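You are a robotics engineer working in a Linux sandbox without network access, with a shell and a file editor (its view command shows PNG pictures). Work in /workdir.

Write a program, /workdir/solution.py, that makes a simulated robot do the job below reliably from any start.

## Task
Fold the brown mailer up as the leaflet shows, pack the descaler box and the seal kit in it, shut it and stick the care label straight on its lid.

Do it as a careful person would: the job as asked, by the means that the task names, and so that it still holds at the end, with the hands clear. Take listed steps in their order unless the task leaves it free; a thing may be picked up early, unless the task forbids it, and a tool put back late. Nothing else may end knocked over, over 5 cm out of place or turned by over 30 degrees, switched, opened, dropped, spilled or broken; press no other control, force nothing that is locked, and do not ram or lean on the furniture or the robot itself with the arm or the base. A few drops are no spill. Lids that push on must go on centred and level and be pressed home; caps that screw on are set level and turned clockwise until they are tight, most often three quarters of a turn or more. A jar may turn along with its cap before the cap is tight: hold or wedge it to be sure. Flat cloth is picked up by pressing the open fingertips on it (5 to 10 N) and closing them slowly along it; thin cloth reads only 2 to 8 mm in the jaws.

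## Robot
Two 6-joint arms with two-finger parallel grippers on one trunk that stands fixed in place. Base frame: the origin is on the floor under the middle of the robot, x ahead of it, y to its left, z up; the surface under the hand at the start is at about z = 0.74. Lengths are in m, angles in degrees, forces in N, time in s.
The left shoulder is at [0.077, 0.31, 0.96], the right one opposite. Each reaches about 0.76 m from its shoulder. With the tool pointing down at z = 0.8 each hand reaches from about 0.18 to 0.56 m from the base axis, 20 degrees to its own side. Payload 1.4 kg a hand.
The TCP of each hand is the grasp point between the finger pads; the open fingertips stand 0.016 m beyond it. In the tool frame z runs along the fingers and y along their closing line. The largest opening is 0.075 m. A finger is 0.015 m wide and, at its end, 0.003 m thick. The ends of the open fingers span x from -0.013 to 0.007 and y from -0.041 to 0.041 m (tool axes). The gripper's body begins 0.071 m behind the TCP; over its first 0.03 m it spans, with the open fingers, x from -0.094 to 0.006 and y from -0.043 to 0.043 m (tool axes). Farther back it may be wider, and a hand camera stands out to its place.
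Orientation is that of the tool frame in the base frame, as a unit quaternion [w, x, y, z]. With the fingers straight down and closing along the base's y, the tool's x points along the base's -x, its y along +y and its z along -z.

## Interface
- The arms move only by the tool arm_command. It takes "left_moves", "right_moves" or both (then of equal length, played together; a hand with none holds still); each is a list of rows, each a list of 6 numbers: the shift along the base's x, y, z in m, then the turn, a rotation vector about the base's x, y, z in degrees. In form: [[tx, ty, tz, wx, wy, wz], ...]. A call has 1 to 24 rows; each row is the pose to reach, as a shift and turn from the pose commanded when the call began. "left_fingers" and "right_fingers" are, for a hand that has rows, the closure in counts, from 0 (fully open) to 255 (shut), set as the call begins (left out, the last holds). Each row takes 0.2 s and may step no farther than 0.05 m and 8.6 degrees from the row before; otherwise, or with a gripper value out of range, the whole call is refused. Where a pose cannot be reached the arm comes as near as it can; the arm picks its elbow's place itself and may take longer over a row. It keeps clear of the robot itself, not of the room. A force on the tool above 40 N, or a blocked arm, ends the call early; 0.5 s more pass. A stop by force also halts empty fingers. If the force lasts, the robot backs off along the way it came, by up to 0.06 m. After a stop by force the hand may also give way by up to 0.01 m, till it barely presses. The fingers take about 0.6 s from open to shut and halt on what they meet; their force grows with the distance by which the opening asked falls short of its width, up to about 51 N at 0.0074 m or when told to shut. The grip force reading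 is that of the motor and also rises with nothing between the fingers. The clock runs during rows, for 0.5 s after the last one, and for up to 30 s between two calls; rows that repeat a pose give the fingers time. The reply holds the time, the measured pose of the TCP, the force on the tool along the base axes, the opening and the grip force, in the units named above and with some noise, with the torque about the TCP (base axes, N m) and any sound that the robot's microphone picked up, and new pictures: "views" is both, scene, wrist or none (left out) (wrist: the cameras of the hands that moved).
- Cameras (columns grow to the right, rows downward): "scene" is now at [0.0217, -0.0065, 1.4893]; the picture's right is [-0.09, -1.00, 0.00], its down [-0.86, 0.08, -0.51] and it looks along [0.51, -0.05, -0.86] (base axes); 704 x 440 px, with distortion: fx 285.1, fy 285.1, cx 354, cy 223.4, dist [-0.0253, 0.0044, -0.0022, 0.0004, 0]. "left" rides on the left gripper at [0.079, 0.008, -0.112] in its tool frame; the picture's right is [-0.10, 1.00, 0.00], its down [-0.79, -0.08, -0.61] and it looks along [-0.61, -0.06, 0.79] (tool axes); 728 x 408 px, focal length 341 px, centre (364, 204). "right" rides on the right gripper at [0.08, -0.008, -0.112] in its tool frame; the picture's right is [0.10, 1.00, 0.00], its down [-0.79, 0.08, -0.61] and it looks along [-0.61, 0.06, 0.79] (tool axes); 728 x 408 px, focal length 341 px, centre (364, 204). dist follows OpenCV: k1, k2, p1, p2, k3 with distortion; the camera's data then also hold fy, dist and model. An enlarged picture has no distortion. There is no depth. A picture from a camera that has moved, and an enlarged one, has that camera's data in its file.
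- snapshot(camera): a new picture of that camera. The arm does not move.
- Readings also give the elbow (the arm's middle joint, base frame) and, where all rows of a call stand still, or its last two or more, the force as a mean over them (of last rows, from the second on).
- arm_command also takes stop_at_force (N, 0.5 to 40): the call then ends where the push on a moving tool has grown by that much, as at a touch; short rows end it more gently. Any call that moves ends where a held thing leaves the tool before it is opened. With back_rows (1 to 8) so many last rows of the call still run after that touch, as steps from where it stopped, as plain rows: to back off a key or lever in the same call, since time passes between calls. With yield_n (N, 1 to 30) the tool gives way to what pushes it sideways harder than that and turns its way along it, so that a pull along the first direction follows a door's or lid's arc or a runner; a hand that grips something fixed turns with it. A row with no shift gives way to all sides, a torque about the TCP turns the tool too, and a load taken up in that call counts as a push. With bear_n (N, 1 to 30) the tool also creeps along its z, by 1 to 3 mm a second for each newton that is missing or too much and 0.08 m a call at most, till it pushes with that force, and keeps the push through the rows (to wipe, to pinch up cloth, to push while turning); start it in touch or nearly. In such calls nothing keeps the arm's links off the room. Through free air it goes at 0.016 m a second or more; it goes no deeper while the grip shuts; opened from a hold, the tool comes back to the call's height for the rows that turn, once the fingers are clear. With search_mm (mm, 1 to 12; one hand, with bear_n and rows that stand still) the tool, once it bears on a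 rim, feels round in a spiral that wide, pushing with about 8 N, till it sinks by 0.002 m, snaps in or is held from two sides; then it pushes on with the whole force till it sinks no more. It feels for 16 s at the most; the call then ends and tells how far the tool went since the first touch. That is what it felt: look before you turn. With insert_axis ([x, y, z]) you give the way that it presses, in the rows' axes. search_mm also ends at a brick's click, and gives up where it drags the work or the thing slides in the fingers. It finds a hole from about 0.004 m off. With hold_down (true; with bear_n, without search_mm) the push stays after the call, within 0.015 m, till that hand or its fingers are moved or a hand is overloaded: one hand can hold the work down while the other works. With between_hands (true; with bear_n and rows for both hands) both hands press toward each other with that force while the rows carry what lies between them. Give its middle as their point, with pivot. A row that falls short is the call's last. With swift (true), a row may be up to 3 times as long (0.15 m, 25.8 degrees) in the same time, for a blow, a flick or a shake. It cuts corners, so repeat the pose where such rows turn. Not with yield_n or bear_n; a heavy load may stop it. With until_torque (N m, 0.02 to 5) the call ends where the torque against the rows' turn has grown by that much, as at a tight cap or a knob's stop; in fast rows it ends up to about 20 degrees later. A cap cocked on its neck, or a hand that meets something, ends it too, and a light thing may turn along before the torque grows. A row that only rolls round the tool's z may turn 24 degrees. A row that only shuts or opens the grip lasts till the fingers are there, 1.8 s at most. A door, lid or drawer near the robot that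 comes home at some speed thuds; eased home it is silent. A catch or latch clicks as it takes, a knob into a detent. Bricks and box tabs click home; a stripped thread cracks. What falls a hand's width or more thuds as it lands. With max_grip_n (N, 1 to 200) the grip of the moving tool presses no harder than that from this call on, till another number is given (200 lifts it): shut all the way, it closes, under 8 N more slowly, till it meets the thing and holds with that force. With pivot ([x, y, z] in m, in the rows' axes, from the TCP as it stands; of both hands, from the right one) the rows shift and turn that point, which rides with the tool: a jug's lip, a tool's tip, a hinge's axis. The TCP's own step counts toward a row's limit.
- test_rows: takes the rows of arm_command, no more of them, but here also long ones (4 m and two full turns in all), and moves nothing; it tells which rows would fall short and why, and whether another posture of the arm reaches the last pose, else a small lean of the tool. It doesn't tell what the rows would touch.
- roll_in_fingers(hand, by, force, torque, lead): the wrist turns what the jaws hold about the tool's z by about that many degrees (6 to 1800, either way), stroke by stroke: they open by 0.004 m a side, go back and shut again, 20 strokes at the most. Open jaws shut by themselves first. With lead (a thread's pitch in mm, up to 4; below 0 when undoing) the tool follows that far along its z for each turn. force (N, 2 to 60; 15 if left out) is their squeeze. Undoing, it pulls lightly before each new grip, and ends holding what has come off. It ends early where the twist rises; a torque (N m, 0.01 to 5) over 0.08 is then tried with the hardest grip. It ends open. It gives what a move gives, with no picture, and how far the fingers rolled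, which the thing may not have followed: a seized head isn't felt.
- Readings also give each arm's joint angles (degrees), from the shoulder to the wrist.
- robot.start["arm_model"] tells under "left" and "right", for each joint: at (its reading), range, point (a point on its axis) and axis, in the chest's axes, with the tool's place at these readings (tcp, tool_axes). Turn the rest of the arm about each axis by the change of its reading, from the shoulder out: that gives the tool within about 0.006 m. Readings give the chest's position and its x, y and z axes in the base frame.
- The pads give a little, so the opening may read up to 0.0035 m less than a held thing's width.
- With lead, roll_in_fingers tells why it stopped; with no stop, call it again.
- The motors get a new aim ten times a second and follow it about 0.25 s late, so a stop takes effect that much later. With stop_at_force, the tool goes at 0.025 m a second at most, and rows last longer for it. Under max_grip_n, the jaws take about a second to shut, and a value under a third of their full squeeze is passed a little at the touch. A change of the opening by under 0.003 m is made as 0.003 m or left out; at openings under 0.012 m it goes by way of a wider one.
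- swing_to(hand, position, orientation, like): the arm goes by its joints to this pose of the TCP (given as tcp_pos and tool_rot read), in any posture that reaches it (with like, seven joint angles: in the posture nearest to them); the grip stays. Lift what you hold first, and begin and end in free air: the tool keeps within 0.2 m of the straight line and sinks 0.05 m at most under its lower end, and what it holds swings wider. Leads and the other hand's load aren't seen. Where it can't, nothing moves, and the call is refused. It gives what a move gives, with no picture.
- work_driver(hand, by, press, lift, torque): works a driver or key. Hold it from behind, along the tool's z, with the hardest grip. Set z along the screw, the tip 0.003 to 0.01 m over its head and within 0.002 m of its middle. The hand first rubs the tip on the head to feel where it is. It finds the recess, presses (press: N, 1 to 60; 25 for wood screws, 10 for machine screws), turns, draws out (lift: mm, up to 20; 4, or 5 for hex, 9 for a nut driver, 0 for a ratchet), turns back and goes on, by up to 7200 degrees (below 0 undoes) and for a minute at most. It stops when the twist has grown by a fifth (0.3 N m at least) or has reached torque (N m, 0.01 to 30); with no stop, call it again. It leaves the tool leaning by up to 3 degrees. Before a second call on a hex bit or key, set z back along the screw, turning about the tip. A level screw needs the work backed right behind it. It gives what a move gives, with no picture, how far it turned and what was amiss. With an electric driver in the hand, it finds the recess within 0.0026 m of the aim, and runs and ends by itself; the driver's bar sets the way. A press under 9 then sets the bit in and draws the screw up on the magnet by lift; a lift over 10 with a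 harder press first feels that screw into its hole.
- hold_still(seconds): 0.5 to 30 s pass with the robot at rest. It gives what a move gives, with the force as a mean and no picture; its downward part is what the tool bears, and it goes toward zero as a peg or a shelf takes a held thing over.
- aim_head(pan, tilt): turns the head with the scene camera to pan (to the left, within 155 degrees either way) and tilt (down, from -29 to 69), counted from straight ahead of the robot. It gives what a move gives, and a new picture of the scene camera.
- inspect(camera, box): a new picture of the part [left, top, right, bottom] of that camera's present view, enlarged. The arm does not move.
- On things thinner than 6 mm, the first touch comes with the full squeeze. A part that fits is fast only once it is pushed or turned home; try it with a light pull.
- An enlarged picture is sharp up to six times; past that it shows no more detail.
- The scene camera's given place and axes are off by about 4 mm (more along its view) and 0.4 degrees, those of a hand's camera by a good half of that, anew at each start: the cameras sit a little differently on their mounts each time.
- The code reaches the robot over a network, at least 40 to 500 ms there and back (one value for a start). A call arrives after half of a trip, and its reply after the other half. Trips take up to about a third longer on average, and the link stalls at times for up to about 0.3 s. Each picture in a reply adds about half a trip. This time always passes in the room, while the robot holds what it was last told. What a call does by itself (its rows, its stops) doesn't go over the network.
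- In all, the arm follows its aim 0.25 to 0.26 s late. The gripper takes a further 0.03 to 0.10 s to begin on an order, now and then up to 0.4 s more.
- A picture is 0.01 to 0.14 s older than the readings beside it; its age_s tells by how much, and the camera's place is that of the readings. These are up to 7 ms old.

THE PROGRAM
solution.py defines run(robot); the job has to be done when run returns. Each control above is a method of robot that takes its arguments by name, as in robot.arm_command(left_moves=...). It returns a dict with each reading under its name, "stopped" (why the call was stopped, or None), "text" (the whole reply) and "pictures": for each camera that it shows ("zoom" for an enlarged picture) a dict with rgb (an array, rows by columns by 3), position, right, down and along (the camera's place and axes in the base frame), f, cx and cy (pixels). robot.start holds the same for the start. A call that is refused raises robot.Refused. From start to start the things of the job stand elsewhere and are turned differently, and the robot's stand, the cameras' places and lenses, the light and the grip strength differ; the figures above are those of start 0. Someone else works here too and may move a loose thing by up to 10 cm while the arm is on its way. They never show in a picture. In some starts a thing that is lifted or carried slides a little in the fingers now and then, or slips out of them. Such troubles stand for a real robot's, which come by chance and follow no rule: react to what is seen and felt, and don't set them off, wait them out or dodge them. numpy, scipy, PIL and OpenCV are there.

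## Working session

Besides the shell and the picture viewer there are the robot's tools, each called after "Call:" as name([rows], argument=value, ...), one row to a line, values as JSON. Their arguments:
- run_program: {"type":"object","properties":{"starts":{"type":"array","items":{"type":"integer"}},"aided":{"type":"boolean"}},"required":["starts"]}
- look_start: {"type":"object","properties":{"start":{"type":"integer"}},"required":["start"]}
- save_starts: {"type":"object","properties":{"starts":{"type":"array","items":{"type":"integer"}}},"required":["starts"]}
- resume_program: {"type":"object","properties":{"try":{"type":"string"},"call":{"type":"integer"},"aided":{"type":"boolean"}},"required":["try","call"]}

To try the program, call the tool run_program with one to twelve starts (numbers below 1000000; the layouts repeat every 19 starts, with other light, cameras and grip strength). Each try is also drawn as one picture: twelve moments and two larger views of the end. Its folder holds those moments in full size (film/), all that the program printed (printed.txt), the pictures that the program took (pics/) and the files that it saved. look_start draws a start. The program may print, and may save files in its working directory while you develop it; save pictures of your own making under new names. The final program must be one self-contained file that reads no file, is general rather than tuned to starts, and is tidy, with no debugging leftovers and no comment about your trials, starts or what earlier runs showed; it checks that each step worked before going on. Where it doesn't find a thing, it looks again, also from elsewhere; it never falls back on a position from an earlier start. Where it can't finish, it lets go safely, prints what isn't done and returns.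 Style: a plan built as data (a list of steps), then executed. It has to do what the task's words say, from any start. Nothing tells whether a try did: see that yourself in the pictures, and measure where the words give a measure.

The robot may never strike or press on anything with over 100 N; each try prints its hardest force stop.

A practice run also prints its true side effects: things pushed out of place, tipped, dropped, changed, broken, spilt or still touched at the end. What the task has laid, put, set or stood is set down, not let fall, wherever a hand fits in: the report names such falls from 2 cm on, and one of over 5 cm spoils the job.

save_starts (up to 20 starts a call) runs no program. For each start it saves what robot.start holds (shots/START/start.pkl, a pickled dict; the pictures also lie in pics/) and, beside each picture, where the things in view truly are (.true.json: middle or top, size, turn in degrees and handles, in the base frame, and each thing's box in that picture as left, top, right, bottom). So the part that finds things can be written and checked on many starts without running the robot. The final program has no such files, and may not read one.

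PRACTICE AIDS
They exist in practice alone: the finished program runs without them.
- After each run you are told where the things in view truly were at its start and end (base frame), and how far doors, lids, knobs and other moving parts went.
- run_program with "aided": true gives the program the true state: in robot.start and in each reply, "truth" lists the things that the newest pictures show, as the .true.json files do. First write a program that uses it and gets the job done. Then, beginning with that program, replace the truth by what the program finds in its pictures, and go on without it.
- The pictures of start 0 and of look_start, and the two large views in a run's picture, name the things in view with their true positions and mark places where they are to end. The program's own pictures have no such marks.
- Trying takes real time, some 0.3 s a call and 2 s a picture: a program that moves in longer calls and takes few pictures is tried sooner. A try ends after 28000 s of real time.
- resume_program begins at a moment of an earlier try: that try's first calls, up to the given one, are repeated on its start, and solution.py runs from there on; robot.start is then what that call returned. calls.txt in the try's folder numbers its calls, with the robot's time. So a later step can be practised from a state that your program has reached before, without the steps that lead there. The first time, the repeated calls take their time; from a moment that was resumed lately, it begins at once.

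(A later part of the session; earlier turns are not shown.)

Call:
run_program(starts=[401,420,439,410,418,429], aided=true)

```text
start 401: the program ran to its end; ended at 198 s after 84 calls; force stops 0; side effects: none; picture: runs/120_start401/film.png
truly, at the start (base frame, m): brown mailer middle [0.33, -0.107, 0.741], turned -94.0 degrees; descaler box middle [0.275, 0.246, 0.757], turned -111.0 degrees; brown mailer inside top [0.334, -0.107, 0.742], turned -94.0 degrees; seal kit middle [0.355, 0.22, 0.757], turned -106.0 degrees; care label middle [0.321, -0.427, 0.815], turned -99.0 degrees; brown mailer right outer wall middle [0.323, -0.217, 0.741], turned to -0.0 degrees (shut 90.0, open 0.0); brown mailer right wall top middle [0.32, -0.248, 0.741], turned to -0.0 degrees (shut 90.0, open 0.0); brown mailer left front ear middle [0.264, -0.004, 0.741], turned to -0.0 degrees (shut 90.0, open 0.0); brown mailer right inner wall middle [0.318, -0.278, 0.741], turned to -0.0 degrees (shut 90.0, open 0.0); brown mailer right back ear middle [0.396, -0.21, 0.741], turned to 0.0 degrees (shut 90.0, open 0.0); brown mailer left wall top middle [0.34, 0.034, 0.741], turned to -0.0 degrees (shut 90.0, open 0.0); brown mailer left inner wall middle [0.342, 0.065, 0.741], turned to -0.0 degrees (shut 90.0, open 0.0); brown mailer right front ear middle [0.25, -0.2, 0.741], turned to -0.0 degrees (shut 90.0, open 0.0); brown mailer left outer wall middle [0.338, 0.003, 0.741], turned to -0.0 degrees (shut 90.0, open 0.0); brown mailer back wall middle [0.405, -0.112, 0.741], turned to -0.0 degrees (shut 90.0, open 0.0); brown mailer front wall middle [0.256, -0.102, 0.741], turned to 0.0 degrees (shut 90.0, open 0.0)
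truly, at the end (base frame, m): brown mailer middle [0.33, -0.107, 0.741], turned -94.0 degrees; descaler box middle [0.275, 0.246, 0.757], turned -111.0 degrees; brown mailer inside top [0.334, -0.107, 0.742], turned -94.0 degrees; seal kit middle [0.355, 0.22, 0.757], turned -106.0 degrees; care label middle [0.294, -0.417, 0.74], turned -104.0 degrees; label feeder middle [0.381, -0.437, 0.777], turned -99.0 degrees; brown mailer right inner wall middle [0.318, -0.278, 0.741], turned to -0.0 degrees (shut 90.0, open 0.0); brown mailer right wall top middle [0.321, -0.248, 0.741], turned to -0.0 degrees (shut 90.0, open 0.0); brown mailer right outer wall middle [0.323, -0.216, 0.741], turned to 0.0 degrees (shut 90.0, open 0.0); brown mailer right front ear middle [0.251, -0.2, 0.741], turned to -0.0 degrees (shut 90.0, open 0.0); brown mailer right back ear middle [0.397, -0.21, 0.741], turned to 0.1 degrees (shut 90.0, open 0.0); trim ring middle [0.481, 0.44, 0.758], turned -90.0 degrees; trim ring middle [0.481, 0.37, 0.758], turned -90.0 degrees; care set board middle [0.315, 0.233, 0.744], turned -108.0 degrees; brown mailer right lid wing middle [0.473, -0.211, 0.741], turned to 0.1 degrees (shut 90.0, open 0.0); panel dial middle [0.529, 0.44, 0.756], turned -90.0 degrees
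truly, parts that move: brown mailer right outer wall turns from 90 (shut) to 0 (open) degrees: -0 at the start, -0 to -0 on the way, 0 at the end; brown mailer right wall top turns from 90 (shut) to 0 (open) degrees: -0 at the start, -0 to -0 on the way, -0 at the end; brown mailer left front ear turns from 90 (shut) to 0 (open) degrees: -0 at the start, -0 to -0 on the way, 0 at the end; brown mailer right inner wall turns from 90 (shut) to 0 (open) degrees: -0 at the start, -0 to -0 on the way, -0 at the end; brown mailer right back ear turns from 90 (shut) to 0 (open) degrees: 0 at the start, 0 to 0.1 on the way, 0.1 at the end; brown mailer left wall top turns from 90 (shut) to 0 (open) degrees: -0 at the start, -0 to 0.2 on the way, 0.2 at the end; brown mailer left inner wall turns from 90 (shut) to 0 (open) degrees: -0 at the start, -0 to -0 on the way, -0 at the end; brown mailer right front ear turns from 90 (shut) to 0 (open) degrees: -0 at the start, -0 to -0 on the way, -0 at the end
y-17 t0 care [314. -11.   0.] y-10 t180 w 0.0 0.0
 h0.0 # 84 p8 seal [-326.    1.   17.] y-12 t0 desc [-346.  -81.   17.] y-17 t0 care [314. -11.   0.] y-10 t180 w 0.0 0.0
MOVED
  #79 care label [-18.   8. -59.] near 71 in true up the scene camera
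  #80 care label [ -9.   2. -17.] near 89 in true up the scene camera

============================================================================================================================================================================================================================================================================================================================================================================================================================================================================================================================================================================================================================================================================================================================================================================================================================================================================================================================================================================================================================================================================================================================================================================================================================================================================================================================================================================================================================================================================================================================================================================================================================================================================================================================================================================================================================================================================================================================================================================
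 DONE calls 84 real 137 sim 197.7 clicks 0 retries [] (0, 40) | w26 h-0.5 L0,0 y0 t0 | w26 h0.5 L0,2 y0 t0 | w17 h0.3 L1,4 y0 t0 | w17 h-0.3 L0,2 y0 t0 | w8 h-0.2 L1,4 y0 t0 | w8 h-1.8 L0,1 y0 t0 | w0 h1.0 L-19,-58 y-5 t131 | w0 h1.6 L-28,-75 y-5 t180 | w0 h0.0 L-28,-75 y-5 t180

start 420: the program ran to its end; ended at 191 s after 84 calls; force stops 0; side effects: none; picture: runs/120_start420/film.png
truly, at the start (base frame, m): brown mailer middle [0.33, -0.107, 0.741], turned -94.0 degrees; descaler box middle [0.275, 0.246, 0.757], turned -111.0 degrees; brown mailer inside top [0.334, -0.107, 0.742], turned -94.0 degrees; seal kit middle [0.355, 0.22, 0.757], turned -106.0 degrees; care label middle [0.321, -0.427, 0.815], turned -99.0 degrees; brown mailer left front ear middle [0.264, -0.004, 0.741], turned to -0.0 degrees (shut 90.0, open 0.0); brown mailer left wall top middle [0.34, 0.034, 0.741], turned to -0.0 degrees (shut 90.0, open 0.0); brown mailer left inner wall middle [0.342, 0.065, 0.741], turned to -0.0 degrees (shut 90.0, open 0.0); brown mailer left outer wall middle [0.338, 0.003, 0.741], turned to -0.0 degrees (shut 90.0, open 0.0); brown mailer front wall middle [0.256, -0.102, 0.741], turned to 0.0 degrees (shut 90.0, open 0.0); brown mailer right front ear middle [0.25, -0.2, 0.741], turned to -0.0 degrees (shut 90.0, open 0.0); brown mailer left back ear middle [0.41, -0.014, 0.741], turned to 0.0 degrees (shut 90.0, open 0.0); brown mailer right outer wall middle [0.323, -0.217, 0.741], turned to -0.0 degrees (shut 90.0, open 0.0); brown mailer right wall top middle [0.32, -0.248, 0.741], turned to -0.0 degrees (shut 90.0, open 0.0); care set board middle [0.315, 0.233, 0.744], turned -108.0 degrees; brown mailer right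 inner wall middle [0.318, -0.278, 0.741], turned to -0.0 degrees (shut 90.0, open 0.0)
truly, at the end (base frame, m): brown mailer middle [0.33, -0.107, 0.741], turned -94.0 degrees; descaler box middle [0.275, 0.246, 0.757], turned -111.0 degrees; brown mailer inside top [0.334, -0.107, 0.742], turned -94.0 degrees; seal kit middle [0.355, 0.22, 0.757], turned -106.0 degrees; care label middle [0.321, -0.446, 0.762], turned -99.0 degrees; label feeder middle [0.38, -0.437, 0.777], turned -99.0 degrees; brown mailer right inner wall middle [0.318, -0.278, 0.741], turned to -0.0 degrees (shut 90.0, open 0.0); brown mailer right wall top middle [0.32, -0.248, 0.741], turned to -0.0 degrees (shut 90.0, open 0.0); brown mailer right outer wall middle [0.323, -0.216, 0.741], turned to 0.0 degrees (shut 90.0, open 0.0); brown mailer right front ear middle [0.25, -0.2, 0.741], turned to -0.0 degrees (shut 90.0, open 0.0); trim ring middle [0.481, 0.44, 0.758], turned -90.0 degrees; brown mailer right back ear middle [0.396, -0.21, 0.741], turned to 0.1 degrees (shut 90.0, open 0.0); trim ring middle [0.481, 0.37, 0.758], turned -90.0 degrees; care set board middle [0.315, 0.233, 0.744], turned -108.0 degrees; brown mailer right lid wing middle [0.473, -0.211, 0.741], turned to 0.1 degrees (shut 90.0, open 0.0); panel dial middle [0.529, 0.44, 0.756], turned -90.0 degrees
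truly, parts that move: brown mailer left front ear turns from 90 (shut) to 0 (open) degrees: -0 at the start, -0 to -0 on the way, 0 at the end; brown mailer left wall top turns from 90 (shut) to 0 (open) degrees: -0 at the start, -0 to 0.1 on the way, 0.1 at the end; brown mailer left inner wall turns from 90 (shut) to 0 (open) degrees: -0 at the start, -0 to -0 on the way, -0 at the end; brown mailer left outer wall turns from 90 (shut) to 0 (open) degrees: -0 at the start, -0 to -0 on the way, -0 at the end; brown mailer front wall turns from 90 (shut) to 0 (open) degrees: 0 at the start, 0 to 0 on the way, 0 at the end; brown mailer right front ear turns from 90 (shut) to 0 (open) degrees: -0 at the start, -0 to -0 on the way, -0 at the end; brown mailer left back ear turns from 90 (shut) to 0 (open) degrees: 0 at the start, 0 to 0.1 on the way, 0.1 at the end; brown mailer right outer wall turns from 90 (shut) to 0 (open) degrees: -0 at the start, -0 to -0 on the way, 0 at the end
t75 w 0.0 0.0
 h0.7 # 82 p7 seal [-325.    3.   17.] y-12 t0 desc [-345.  -78.   17.] y-17 t0 care [342.  14.  22.] y-5 t75 w 0.0 0.0
 h1.2 # 84 p8 seal [-325.    3.   17.] y-12 t0 desc [-345.  -78.   17.] y-17 t0 care [342.  14.  22.] y-5 t75 w 0.0 0.0
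MOVED
  #79 care label [  0. -18. -55.] near 72 in true up the scene camera

============================================================================================================================================================================================================================================================================================================================================================================================================================================================================================================================================================================================================================================================================================================================================================================================================================================================================================================================================================================================================================================================================================================================================================================================================================================================================================================================================================================================================================================================================================================================================================================================================================================================================================================================================================================================================================================================================================================================================================================
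 DONE calls 84 real 137 sim 191.0 clicks 0 retries [] (0, 40) | w26 h-1.6 L0,0 y0 t0 | w26 h1.1 L1,3 y0 t0 | w17 h0.9 L2,5 y0 t0 | w17 h-1.1 L0,2 y0 t0 | w8 h-2.9 L0,3 y1 t5 | w8 h-1.0 L0,2 y1 t2 | w0 h1.1 L3,-53 y0 t75 | w0 h0.7 L3,-53 y0 t75 | w0 h1.2 L3,-53 y0 t75

start 439: the program ran to its end; ended at 179 s after 85 calls; force stops 1, the hardest at 40 N; side effects: none; picture: runs/120_start439/film.png
truly, at the start (base frame, m): brown mailer middle [0.33, -0.107, 0.741], turned -94.0 degrees; descaler box middle [0.275, 0.246, 0.757], turned -111.0 degrees; brown mailer inside top [0.334, -0.107, 0.742], turned -94.0 degrees; seal kit middle [0.355, 0.22, 0.757], turned -106.0 degrees; care label middle [0.321, -0.427, 0.815], turned -99.0 degrees; brown mailer right outer wall middle [0.323, -0.217, 0.741], turned to -0.0 degrees (shut 90.0, open 0.0); brown mailer right wall top middle [0.32, -0.248, 0.741], turned to -0.0 degrees (shut 90.0, open 0.0); brown mailer right inner wall middle [0.318, -0.278, 0.741], turned to -0.0 degrees (shut 90.0, open 0.0); brown mailer right back ear middle [0.396, -0.21, 0.741], turned to 0.0 degrees (shut 90.0, open 0.0); brown mailer right front ear middle [0.25, -0.2, 0.741], turned to -0.0 degrees (shut 90.0, open 0.0); brown mailer left inner wall middle [0.342, 0.065, 0.741], turned to -0.0 degrees (shut 90.0, open 0.0); brown mailer left wall top middle [0.34, 0.034, 0.741], turned to -0.0 degrees (shut 90.0, open 0.0); brown mailer back wall middle [0.405, -0.112, 0.741], turned to -0.0 degrees (shut 90.0, open 0.0); brown mailer front wall middle [0.256, -0.102, 0.741], turned to 0.0 degrees (shut 90.0, open 0.0); brown mailer left outer wall middle [0.338, 0.003, 0.741], turned to -0.0 degrees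 (shut 90.0, open 0.0); brown mailer right lid wing middle [0.473, -0.211, 0.741], turned to 0.0 degrees (shut 90.0, open 0.0)
truly, at the end (base frame, m): brown mailer middle [0.33, -0.107, 0.741], turned -94.0 degrees; descaler box middle [0.275, 0.246, 0.757], turned -111.0 degrees; brown mailer inside top [0.334, -0.107, 0.742], turned -94.0 degrees; seal kit middle [0.355, 0.22, 0.757], turned -106.0 degrees; care label middle [0.302, -0.433, 0.74], turned -97.0 degrees; label feeder middle [0.381, -0.437, 0.777], turned -98.0 degrees; brown mailer right inner wall middle [0.318, -0.278, 0.741], turned to -0.0 degrees (shut 90.0, open 0.0); brown mailer right wall top middle [0.32, -0.248, 0.741], turned to -0.0 degrees (shut 90.0, open 0.0); brown mailer right outer wall middle [0.323, -0.216, 0.741], turned to 0.0 degrees (shut 90.0, open 0.0); brown mailer right front ear middle [0.25, -0.2, 0.741], turned to -0.0 degrees (shut 90.0, open 0.0); brown mailer right back ear middle [0.396, -0.21, 0.741], turned to 0.1 degrees (shut 90.0, open 0.0); trim ring middle [0.481, 0.44, 0.758], turned -90.0 degrees; trim ring middle [0.481, 0.37, 0.758], turned -90.0 degrees; care set board middle [0.315, 0.233, 0.744], turned -108.0 degrees; brown mailer right lid wing middle [0.473, -0.211, 0.741], turned to 0.1 degrees (shut 90.0, open 0.0); panel dial middle [0.529, 0.44, 0.756], turned -90.0 degrees
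truly, parts that move: brown mailer right outer wall turns from 90 (shut) to 0 (open) degrees: -0 at the start, -0 to -0 on the way, 0 at the end; brown mailer right wall top turns from 90 (shut) to 0 (open) degrees: -0 at the start, -0 to -0 on the way, -0 at the end; brown mailer right inner wall turns from 90 (shut) to 0 (open) degrees: -0 at the start, -0 to -0 on the way, -0 at the end; brown mailer right back ear turns from 90 (shut) to 0 (open) degrees: 0 at the start, 0 to 0.1 on the way, 0.1 at the end; brown mailer right front ear turns from 90 (shut) to 0 (open) degrees: -0 at the start, -0 to -0 on the way, -0 at the end; brown mailer left inner wall turns from 90 (shut) to 0 (open) degrees: -0 at the start, -0 to -0 on the way, -0 at the end; brown mailer left wall top turns from 90 (shut) to 0 (open) degrees: -0 at the start, -0 to 0.1 on the way, 0.1 at the end; brown mailer back wall turns from 90 (shut) to 0 (open) degrees: -0 at the start, -0 to -0 on the way, 0 at the end
 h0.3 # 83 p7 seal [-328.   -3.   17.] y-12 t0 desc [-348.  -85.   17.] y-17 t0 care [327.  -6.   0.] y-3 t180 w 0.0 0.0
 h-0.4 # 85 p8 seal [-328.   -3.   17.] y-12 t0 desc [-348.  -85.   17.] y-17 t0 care [327.  -6.   0.] y-3 t180 w 0.0 0.0
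MOVED
  #79 care label [-19.  -7. -83.] near 86 in true up the scene camera

============================================================================================================================================================================================================================================================================================================================================================================================================================================================================================================================================================================================================================================================================================================================================================================================================================================================================================================================================================================================================================================================================================================================================================================================================================================================================================================================================================================================================================================================================================================================================================================================================================================================================================================================================================================================================================================================================================================================================================================
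 DONE calls 85 real 133 sim 178.7 clicks 0 retries [] (0, 40) | w26 h-0.3 L0,0 y0 t0 | w26 h0.7 L0,2 y0 t0 | w17 h0.2 L0,4 y0 t0 | w17 h-0.8 L0,1 y0 t0 | w8 h-4.1 L0,1 y0 t0 | w8 h-1.6 L0,0 y0 t0 | w0 h-2.6 L-18,-75 y2 t180 | w0 h0.3 L-18,-75 y2 t180 | w0 h-0.4 L-18,-75 y2 t180

start 410: the program ran to its end; ended at 137 s after 58 calls; force stops 0; side effects: none; picture: runs/120_start410/film.png
truly, at the start (base frame, m): brown mailer middle [0.279, 0.106, 0.741], turned -106.0 degrees; descaler box middle [0.337, 0.342, 0.758], turned -89.0 degrees; brown mailer inside top [0.283, 0.105, 0.742], turned -106.0 degrees; seal kit middle [0.421, 0.347, 0.758], turned -84.0 degrees; care label middle [0.308, -0.315, 0.815], turned -71.0 degrees; brown mailer right outer wall middle [0.249, 0.001, 0.741], turned to -0.0 degrees (shut 90.0, open 0.0); brown mailer right wall top middle [0.241, -0.03, 0.741], turned to -0.0 degrees (shut 90.0, open 0.0); brown mailer right back ear middle [0.323, -0.008, 0.741], turned to -0.0 degrees (shut 90.0, open 0.0); brown mailer right inner wall middle [0.232, -0.059, 0.741], turned to -0.0 degrees (shut 90.0, open 0.0); brown mailer right front ear middle [0.182, 0.032, 0.741], turned to 0.0 degrees (shut 90.0, open 0.0); brown mailer left inner wall middle [0.326, 0.272, 0.741], turned to -0.0 degrees (shut 90.0, open 0.0); brown mailer right lid wing middle [0.397, -0.025, 0.741], turned to -0.0 degrees (shut 90.0, open 0.0); brown mailer back wall middle [0.352, 0.086, 0.741], turned to -0.0 degrees (shut 90.0, open 0.0); brown mailer left wall top middle [0.318, 0.242, 0.741], turned to -0.1 degrees (shut 90.0, open 0.0); brown mailer left outer wall middle [0.309, 0.212, 0.741], turned to 0.0 degrees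 (shut 90.0, open 0.0); care set board middle [0.379, 0.344, 0.745], turned -87.0 degrees
truly, at the end (base frame, m): brown mailer middle [0.279, 0.106, 0.741], turned -106.0 degrees; descaler box middle [0.337, 0.342, 0.758], turned -90.0 degrees; brown mailer inside top [0.283, 0.105, 0.742], turned -106.0 degrees; seal kit middle [0.421, 0.347, 0.758], turned -84.0 degrees; care label middle [0.308, -0.315, 0.815], turned -71.0 degrees; brown mailer left front ear middle [0.236, 0.221, 0.741], turned to -0.0 degrees (shut 90.0, open 0.0); brown mailer left outer wall middle [0.309, 0.212, 0.741], turned to 0.0 degrees (shut 90.0, open 0.0); brown mailer front wall middle [0.208, 0.127, 0.741], turned to 0.0 degrees (shut 90.0, open 0.0); brown mailer left wall top middle [0.318, 0.242, 0.741], turned to -0.1 degrees (shut 90.0, open 0.0); brown mailer left inner wall middle [0.326, 0.272, 0.741], turned to -0.0 degrees (shut 90.0, open 0.0); brown mailer left back ear middle [0.377, 0.181, 0.741], turned to 0.1 degrees (shut 90.0, open 0.0); brown mailer back wall middle [0.352, 0.086, 0.741], turned to -0.1 degrees (shut 90.0, open 0.0); brown mailer right front ear middle [0.182, 0.032, 0.741], turned to 0.0 degrees (shut 90.0, open 0.0); care set board middle [0.379, 0.344, 0.745], turned -87.0 degrees; brown mailer right outer wall middle [0.25, 0.001, 0.741], turned to 0.0 degrees (shut 90.0, open 0.0); brown mailer left lid wing middle [0.449, 0.156, 0.741], turned to 0.1 degrees (shut 90.0, open 0.0)
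truly, parts that move: brown mailer right outer wall turns from 90 (shut) to 0 (open) degrees: -0 at the start, -0 to -0 on the way, 0 at the end; brown mailer right wall top turns from 90 (shut) to 0 (open) degrees: -0 at the start, -0 to -0 on the way, -0 at the end; brown mailer right back ear turns from 90 (shut) to 0 (open) degrees: -0 at the start, -0 to 0.1 on the way, 0.1 at the end; brown mailer right inner wall turns from 90 (shut) to 0 (open) degrees: -0 at the start, -0 to -0 on the way, -0 at the end; brown mailer right front ear turns from 90 (shut) to 0 (open) degrees: 0 at the start, 0 to 0 on the way, 0 at the end; brown mailer left inner wall turns from 90 (shut) to 0 (open) degrees: -0 at the start, -0 to -0 on the way, -0 at the end; brown mailer right lid wing turns from 90 (shut) to 0 (open) degrees: -0 at the start, -0 to 0.1 on the way, 0.1 at the end; brown mailer back wall turns from 90 (shut) to 0 (open) degrees: -0 at the start, -0.1 to -0 on the way, -0.1 at the end
nd out of reach, approached as far as the arm can: row 23 (row 23: the arm would meet the robot's body; short by 0.008 m and 2.0 degrees)
MOVED

============================================================================================================================================================================================================================================================================================================================================================================================================================================================================================================================================================================================================================================================================================================================================================================================================================================================================================================================================================================================================================================================================================================================================================================================================================================================================================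================================================================================================================================================================================================================================================================================================================================================================================================================================================================================================================================================================================================================================================================================
 DONE calls 58 real 98 sim 136.9 clicks 0 retries [] ^^^^^^^^^
  File "solution.py", line 605, in travel
    self.send({side: self.commands(side, joints[1:], np.zeros((len(joints) - 1, 3)), FINGERTIP)})
    ~~~~~~~~~^^^^^^^^^^^^^^^^^^^^^^^^^^^^^^^^^^^^^^^^^^^^^^^^^^^^^^^^^^^^^^^^^^^^^^^^^^^^^^^^^^^^
  File "solution.py", line 579, in send
    raise Trouble(stopped or "a hand fell short of its path")
<run_path>.Trouble: a hand fell short of its path

start 418: the program ran to its end; ended at 179 s after 82 calls; force stops 0; side effects: cs label is still touched; picture: runs/120_start418/film.png
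truly, at the start (base frame, m): brown mailer middle [0.326, -0.061, 0.741], turned -56.0 degrees; descaler box middle [0.409, 0.203, 0.757], turned -75.0 degrees; brown mailer inside top [0.329, -0.058, 0.742], turned -56.0 degrees; seal kit middle [0.489, 0.228, 0.757], turned -70.0 degrees; care label middle [0.295, -0.404, 0.815], turned -91.0 degrees; brown mailer front wall middle [0.264, -0.102, 0.741], turned to 0.0 degrees (shut 90.0, open 0.0); trim ring middle [0.481, 0.44, 0.758], turned -90.0 degrees; brown mailer left front ear middle [0.21, -0.02, 0.741], turned to -0.0 degrees (shut 90.0, open 0.0); brown mailer right front ear middle [0.32, -0.183, 0.741], turned to -0.0 degrees (shut 90.0, open 0.0); trim ring middle [0.481, 0.37, 0.758], turned -90.0 degrees; brown mailer left outer wall middle [0.264, 0.03, 0.741], turned to -0.0 degrees (shut 90.0, open 0.0); brown mailer right outer wall middle [0.387, -0.152, 0.741], turned to -0.0 degrees (shut 90.0, open 0.0); brown mailer left wall top middle [0.247, 0.056, 0.741], turned to -0.0 degrees (shut 90.0, open 0.0); brown mailer back wall middle [0.388, -0.019, 0.741], turned to -0.0 degrees (shut 90.0, open 0.0); brown mailer right wall top middle [0.405, -0.178, 0.741], turned to -0.0 degrees (shut 90.0, open 0.0); panel dial middle [0.529, 0.44, 0.756], turned -90.0 degrees
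truly, at the end (base frame, m): brown mailer middle [0.326, -0.061, 0.741], turned -56.0 degrees; descaler box middle [0.409, 0.203, 0.757], turned -75.0 degrees; brown mailer inside top [0.329, -0.059, 0.742], turned -56.0 degrees; seal kit middle [0.489, 0.228, 0.757], turned -70.0 degrees; care label middle [0.287, -0.405, 0.875], turned -91.0 degrees; label feeder middle [0.355, -0.405, 0.777], turned -91.0 degrees; trim ring middle [0.481, 0.44, 0.758], turned -90.0 degrees; brown mailer right front ear middle [0.32, -0.183, 0.741], turned to 0.0 degrees (shut 90.0, open 0.0); trim ring middle [0.481, 0.37, 0.758], turned -90.0 degrees; brown mailer right inner wall middle [0.422, -0.203, 0.741], turned to -0.0 degrees (shut 90.0, open 0.0); brown mailer right wall top middle [0.405, -0.178, 0.741], turned to 0.2 degrees (shut 90.0, open 0.0); panel dial middle [0.529, 0.44, 0.756], turned -90.0 degrees; panel dial rack middle [0.521, 0.405, 0.749], turned -90.0 degrees; brown mailer right outer wall middle [0.388, -0.152, 0.741], turned to 0.0 degrees (shut 90.0, open 0.0); panel dial middle [0.529, 0.37, 0.756], turned -90.0 degrees; brown mailer front wall middle [0.264, -0.103, 0.741], turned to 0.0 degrees (shut 90.0, open 0.0)
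truly, parts that move: brown mailer front wall turns from 90 (shut) to 0 (open) degrees: 0 at the start, 0 to 0 on the way, 0 at the end; brown mailer left front ear turns from 90 (shut) to 0 (open) degrees: -0 at the start, -0 to -0 on the way, -0 at the end; brown mailer right front ear turns from 90 (shut) to 0 (open) degrees: -0 at the start, -0 to -0 on the way, 0 at the end; brown mailer left outer wall turns from 90 (shut) to 0 (open) degrees: -0 at the start, -0 to -0 on the way, -0 at the end; brown mailer right outer wall turns from 90 (shut) to 0 (open) degrees: -0 at the start, -0 to -0 on the way, 0 at the end; brown mailer left wall top turns from 90 (shut) to 0 (open) degrees: -0 at the start, -0 to -0 on the way, -0 at the end; brown mailer back wall turns from 90 (shut) to 0 (open) degrees: -0 at the start, -0 to -0 on the way, -0 at the end; brown mailer right wall top turns from 90 (shut) to 0 (open) degrees: -0 at the start, -0 to 0.2 on the way, 0.2 at the end
 desc [-167.  215.   17.] y-19 t0 care [ 271. -220.   81.] y-36 t5 w 0.0 0.4
 h0.7 # 80 p7 seal [-143.  295.   17.] y-14 t0 desc [-167.  215.   17.] y-19 t0 care [ 271. -222.   86.] y-35 t35 w 0.0 0.4
 h0.5 # 82 p8 seal [-143.  295.   17.] y-14 t0 desc [-167.  215.   17.] y-19 t0 care [ 267. -228.  135.] y-35 t39 w 0.0 0.4
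MOVED

============================================================================================================================================================================================================================================================================================================================================================================================================================================================================================================================================================================================================================================================================================================================================================================================================================================================================================================================================================================================================================================================================================================================================================================================================================================================================================================================================================================================================================================================================================================================================================================================================================================================================================================================================================================================================================================================================================================================================================================
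 DONE calls 82 real 131 sim 178.3 clicks 0 retries [] (28, 40) | w26 h-1.1 L0,0 y0 t0 | w26 h0.8 L0,3 y0 t0 | w17 h0.9 L0,5 y0 t0 | w17 h-0.1 L0,3 y0 t0 | w8 h-0.2 L0,5 y0 t0 | w8 h-0.3 L0,3 y0 t0 | w0 h3.1 L1,6 y-1 t5 | w0 h0.7 L-1,11 y0 t34 | w0 h0.5 L-8,60 y0 t39

start 429: the program ran to its end; ended at 137 s after 58 calls; force stops 0; side effects: none; picture: runs/120_start429/film.png
truly, at the start (base frame, m): brown mailer middle [0.279, 0.106, 0.741], turned -106.0 degrees; descaler box middle [0.337, 0.342, 0.758], turned -89.0 degrees; brown mailer inside top [0.283, 0.105, 0.742], turned -106.0 degrees; seal kit middle [0.421, 0.347, 0.758], turned -84.0 degrees; care label middle [0.308, -0.315, 0.815], turned -71.0 degrees; brown mailer right outer wall middle [0.249, 0.001, 0.741], turned to -0.0 degrees (shut 90.0, open 0.0); brown mailer right wall top middle [0.241, -0.03, 0.741], turned to -0.0 degrees (shut 90.0, open 0.0); brown mailer right back ear middle [0.323, -0.008, 0.741], turned to -0.0 degrees (shut 90.0, open 0.0); brown mailer right inner wall middle [0.232, -0.059, 0.741], turned to -0.0 degrees (shut 90.0, open 0.0); brown mailer right front ear middle [0.182, 0.032, 0.741], turned to 0.0 degrees (shut 90.0, open 0.0); brown mailer back wall middle [0.352, 0.086, 0.741], turned to -0.0 degrees (shut 90.0, open 0.0); brown mailer right lid wing middle [0.397, -0.025, 0.741], turned to -0.0 degrees (shut 90.0, open 0.0); brown mailer left inner wall middle [0.326, 0.272, 0.741], turned to -0.0 degrees (shut 90.0, open 0.0); brown mailer left wall top middle [0.318, 0.242, 0.741], turned to -0.1 degrees (shut 90.0, open 0.0); brown mailer front wall middle [0.207, 0.127, 0.741], turned to 0.0 degrees (shut 90.0, open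 0.0); care set board middle [0.379, 0.344, 0.745], turned -87.0 degrees
truly, at the end (base frame, m): brown mailer middle [0.279, 0.106, 0.741], turned -106.0 degrees; descaler box middle [0.337, 0.342, 0.758], turned -89.0 degrees; brown mailer inside top [0.283, 0.105, 0.742], turned -106.0 degrees; seal kit middle [0.421, 0.347, 0.758], turned -84.0 degrees; care label middle [0.308, -0.315, 0.815], turned -71.0 degrees; brown mailer left front ear middle [0.236, 0.221, 0.741], turned to -0.0 degrees (shut 90.0, open 0.0); brown mailer left outer wall middle [0.309, 0.212, 0.741], turned to 0.0 degrees (shut 90.0, open 0.0); brown mailer front wall middle [0.207, 0.127, 0.741], turned to 0.0 degrees (shut 90.0, open 0.0); brown mailer left wall top middle [0.318, 0.242, 0.741], turned to -0.1 degrees (shut 90.0, open 0.0); brown mailer left inner wall middle [0.326, 0.272, 0.741], turned to -0.0 degrees (shut 90.0, open 0.0); brown mailer left back ear middle [0.376, 0.181, 0.741], turned to 0.1 degrees (shut 90.0, open 0.0); brown mailer back wall middle [0.352, 0.086, 0.741], turned to -0.1 degrees (shut 90.0, open 0.0); brown mailer right front ear middle [0.182, 0.032, 0.741], turned to 0.0 degrees (shut 90.0, open 0.0); care set board middle [0.379, 0.344, 0.745], turned -87.0 degrees; brown mailer right outer wall middle [0.249, 0.001, 0.741], turned to 0.0 degrees (shut 90.0, open 0.0); brown mailer left lid wing middle [0.448, 0.156, 0.741], turned to 0.0 degrees (shut 90.0, open 0.0)
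truly, parts that move: brown mailer right outer wall turns from 90 (shut) to 0 (open) degrees: -0 at the start, -0 to -0 on the way, 0 at the end; brown mailer right wall top turns from 90 (shut) to 0 (open) degrees: -0 at the start, -0 to -0 on the way, -0 at the end; brown mailer right back ear turns from 90 (shut) to 0 (open) degrees: -0 at the start, -0 to 0.1 on the way, 0.1 at the end; brown mailer right inner wall turns from 90 (shut) to 0 (open) degrees: -0 at the start, -0 to -0 on the way, -0 at the end; brown mailer right front ear turns from 90 (shut) to 0 (open) degrees: 0 at the start, 0 to 0 on the way, 0 at the end; brown mailer back wall turns from 90 (shut) to 0 (open) degrees: -0 at the start, -0.1 to -0 on the way, -0.1 at the end; brown mailer right lid wing turns from 90 (shut) to 0 (open) degrees: -0 at the start, -0 to 0.1 on the way, 0.1 at the end; brown mailer left inner wall turns from 90 (shut) to 0 (open) degrees: -0 at the start, -0 to -0 on the way, -0 at the end
d out of reach, approached as far as the arm can: row 23 (row 23: the arm would meet the robot's body; short by 0.008 m and 2.0 degrees)
MOVED

=============================================================================================================================================================================================================================================================================================================================================================================================================================================================================================================================================================================================================================================================================================================================================================================================================================================================================================================================================================================================================================================================================================================================================================================================================================================================================================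===============================================================================================================================================================================================================================================================================================================================================================================================================================================================================================================================================================================================================================================================================
 DONE calls 58 real 101 sim 137.3 clicks 0 retries [] ^^^^^^^^^
  File "solution.py", line 605, in travel
    self.send({side: self.commands(side, joints[1:], np.zeros((len(joints) - 1, 3)), FINGERTIP)})
    ~~~~~~~~~^^^^^^^^^^^^^^^^^^^^^^^^^^^^^^^^^^^^^^^^^^^^^^^^^^^^^^^^^^^^^^^^^^^^^^^^^^^^^^^^^^^^
  File "solution.py", line 579, in send
    raise Trouble(stopped or "a hand fell short of its path")
<run_path>.Trouble: a hand fell short of its path
```

```bash
cd /workdir && ls && wc -l src/*.py && cat mk.sh && cat exp/lab2.py && ls runs | tail -30
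```

```text
__pycache__
b.sh
exp
last.sh
lib
mk.sh
pe.sh
pe2.sh
pics
runs
scratch
shots
solution.py
src
start0
tools
   222 src/a_geometry.py
   158 src/b_arm.py
   228 src/c_motion.py
   318 src/d_vision.py
   482 src/e_moves.py
   242 src/f_room.py
   516 src/g_job.py
   128 src/z_dev.py
  2294 total
#!/bin/bash
# mk.sh [resume.pkl] [from] [until] [experiment.py]  -> development solution.py
cd /workdir; cat src/[a-y]_*.py src/z_dev.py > solution.py
python3 - "$1" "$2" "$3" >> solution.py <<'P'
import sys; print(f"RESUME, FROM, UNTIL, PAD = {sys.argv[1]!r}, {sys.argv[2]!r}, {sys.argv[3]!r}, {__import__("os").environ.get("PAD", 0)}")
P
[ -n "$4" ] && cat "$4" >> solution.py
python3 -c "exec(open('/workdir/solution.py').read())"
def experiment(job):
    out=[]
    try:
        steps(job,'find the blank','true up'); job.calibrate(8)
        job.park()
        label = job.seek("care label", lambda view: find_label(view, job.table), .65)
        grip, place = job.room.label_grip_and_place(job.rig.arms, label, Frame(380,-20,-88))
        rig=job.rig
        rig.go_and_play(grip.approach(FEEDER.height * Z), label)
        keep(job,'a',RIGHT)
        found = refind_label(job.hand_view(RIGHT), label, FEEDER.height, 5)
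        L0=T(rig)['care label']; F0=Frame(*np.array(L0['centre'][:2])*1000,L0['yaw'])
        out.append(f'{tuple(grip)}')
        ms=grip.peel(vec(0,0,found.bottom)); last=ms.pop(); w=last.ways[RIGHT]
        ms+=[last._replace(ways={RIGHT:w[:3]}),last._replace(ways={RIGHT:w[3:4]}),last._replace(ways={RIGHT:w[4:]})]
        for i,m in enumerate(ms):
            try: rig.play([m],found.frame)
            except Trouble as e: out.append(str(e)[:60])
            t=T(rig); L=t.get('care label'); Fd=t.get('label feeder')
            if L: l=F0.into(np.array(L['centre'])*1000-(0,0,815)); out.append(f"w{rig.opening(1):.0f} h{rig.height_over_aim(1):.1f} L{l[1]:.0f},{l[2]:.0f} y{wrap(L['yaw']-F0.yaw):.0f} t{L['tilt']}"+(' FD' if Fd and (Fd['tilt'] or abs(F0.into(np.array(Fd['centre'])*1000)[1]-60)>3) else ''))
            if i in (0,1,5,6,7,8): keep(job,f'p{i}',RIGHT)
    except Exception: out.append(traceback.format_exc()[-400:])
    DEV['say']=' | '.join(out)
117_start325
117_start334
117_start340
117_start341
117_start342
117_start344
118_start400
118_start401
118_start402
118_start403
118_start404
118_start405
118_start406
118_start407
118_start408
118_start409
118_start410
118_start411
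119_start304
119_start318
119_start401
119_start408
119_start409
119_start410
120_start401
120_start410
120_start418
120_start420
120_start429
120_start439
```

```bash
cd /workdir && grep -n "class LabelGrip" -A 135 src/e_moves.py
```

```text
418:class LabelGrip(namedtuple("LabelGrip", "swing slope")):
419-    """The right hand comes at the label's front edge sloping down, and swung to the left."""
420-
421-    def way(self, at, v, z, jaws=0):
422-        """Places the tip of the lower finger."""
423-        return Way(at + vec(0, v, z), turn(X, -self.slope) @ turn(Z, self.swing) @ aim(-90, 0, -90), touch=(0, -jaws / 2))
424-
425-    def approach(self, at):
426-        return [move(RIGHT, [self.way(at, -15, 65), self.way(at, -35, 25)], 26)]
427-
428-    def peel(self, at):
429-        """The lower finger bends the label up from straight below, for shutting on a level label would wedge it.
430-
431-        The jaws shut by stages, so that this finger never rises past the label's level and tips its glue onto the feeder.
432-        """
433-        grip = vec(-10, -.5)
434-        low = grip - 4.4 * vec(sin(self.slope), cos(self.slope))
435-        below = vec(low[0], -3.5 - (LABEL.width / 2 + low[0]) * sin(self.slope) / cos(self.slope))
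436-        moves = [move(RIGHT, [self.way(at, *below - (24, -5), 26)], grip=200),
437-                 move(RIGHT, [self.way(at, *below, 26), self.way(at, *low, 26)], step=4)]
438-        for jaws in (17.3, 8.7):
439-            moves += [move(RIGHT, [self.way(at, *grip, jaws)], jaws), move(RIGHT, [self.way(at, *low, jaws)])]
440-        return moves + [move(RIGHT, [self.way(at, *grip)] * 3 + [self.way(at, -11, 11), self.way(at, -13, 21), self.way(at, -15, 65)], 0, step=5)]
441-
442-    def lay(self, at):
443-        """The left hand pins the label to the lid while the gluey right finger is drawn out from under it."""
444-        def pin(u, z, push=0):
445-            return Way((u - at[0], at[1] + 9, at[2] + z), aim(90, 35, 10), -push * Z)
446-
447-        way = self._replace(slope=max(self.slope, 35)).way
448-        return [Move({RIGHT: [way(at, -15, 70)], LEFT: [pin(120, 70)]}, 0),
449-                move(RIGHT, [way(at, -4, 18)], step=10),
450-                move(RIGHT, [way(at, -10, 2)], step=3, wait=2),
451-                move(LEFT, [pin(22, 30), pin(22, 8)]),
452-                move(LEFT, [pin(22, 1), pin(22, 1, 10)], step=4),
453-                move(RIGHT, [way(at, -7, 8)], 12, wait=2),
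454-                move(RIGHT, [way(at, -33, 8)], step=3),
455-                move(RIGHT, [way(at, -36, 40), way(at, -15, 70)], step=8),
456-                move(LEFT, [pin(22, 2), pin(22, 30), pin(150, 70)])]
457-
458-
459-def press_label(side, at):
460-    """Dabs the label all over, from its middle outward."""
461-    spots = sorted(grid([-32, -11, 11, 32], [-17, 0, 17], [0]), key=lambda spot: abs(spot[0]))
462-    dabs = [Way((at + spot) * (side, 1, 1) + z * Z, aim(0, 15, -15), -push * Z)
463-            for spot in spots for z, push in ((6, 0), (.5, 4), (.5, 4), (6, 0))]
464-    return [move(side, [Way((100, 0, 120), aim(0, 15, -15)), dabs[0]._replace(at=dabs[0].at + 25 * Z)], 0),
465-            move(side, dabs, step=12), move(side, [110, resting()])]
466-
467-
468-SHOVE = 38
469-
470-
471-def shove_board(tilt, height):
472-    """Both fingers of the open left hand push the board along -u, in a frame on its edge."""
473-    stages = [(-10, 90)], [(-10, 10)], [(-8, height), (SHOVE, height), (SHOVE - 6, 6)], [(SHOVE - 10, 110)]
474-    return [move(LEFT, [Way((u, 0, z), aim(90, tilt), touch=(6, 0)) for u, z in stage], OPEN, step=step)
475-            for stage, step in zip(stages, (25, 25, 4, 25))]
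476-
477-
478-def pin_down(side, at, lean, force):
479-    return [move(side, [Way(at + z * Z, aim(0, 10, lean), -push * Z) for z, push in stage], 0)
480-            for stage in ([(90, 0)], [(9, 0), (2.5, 0), (2.5, force)], [(3, 0), (110, 0)])]
481-
482-
```

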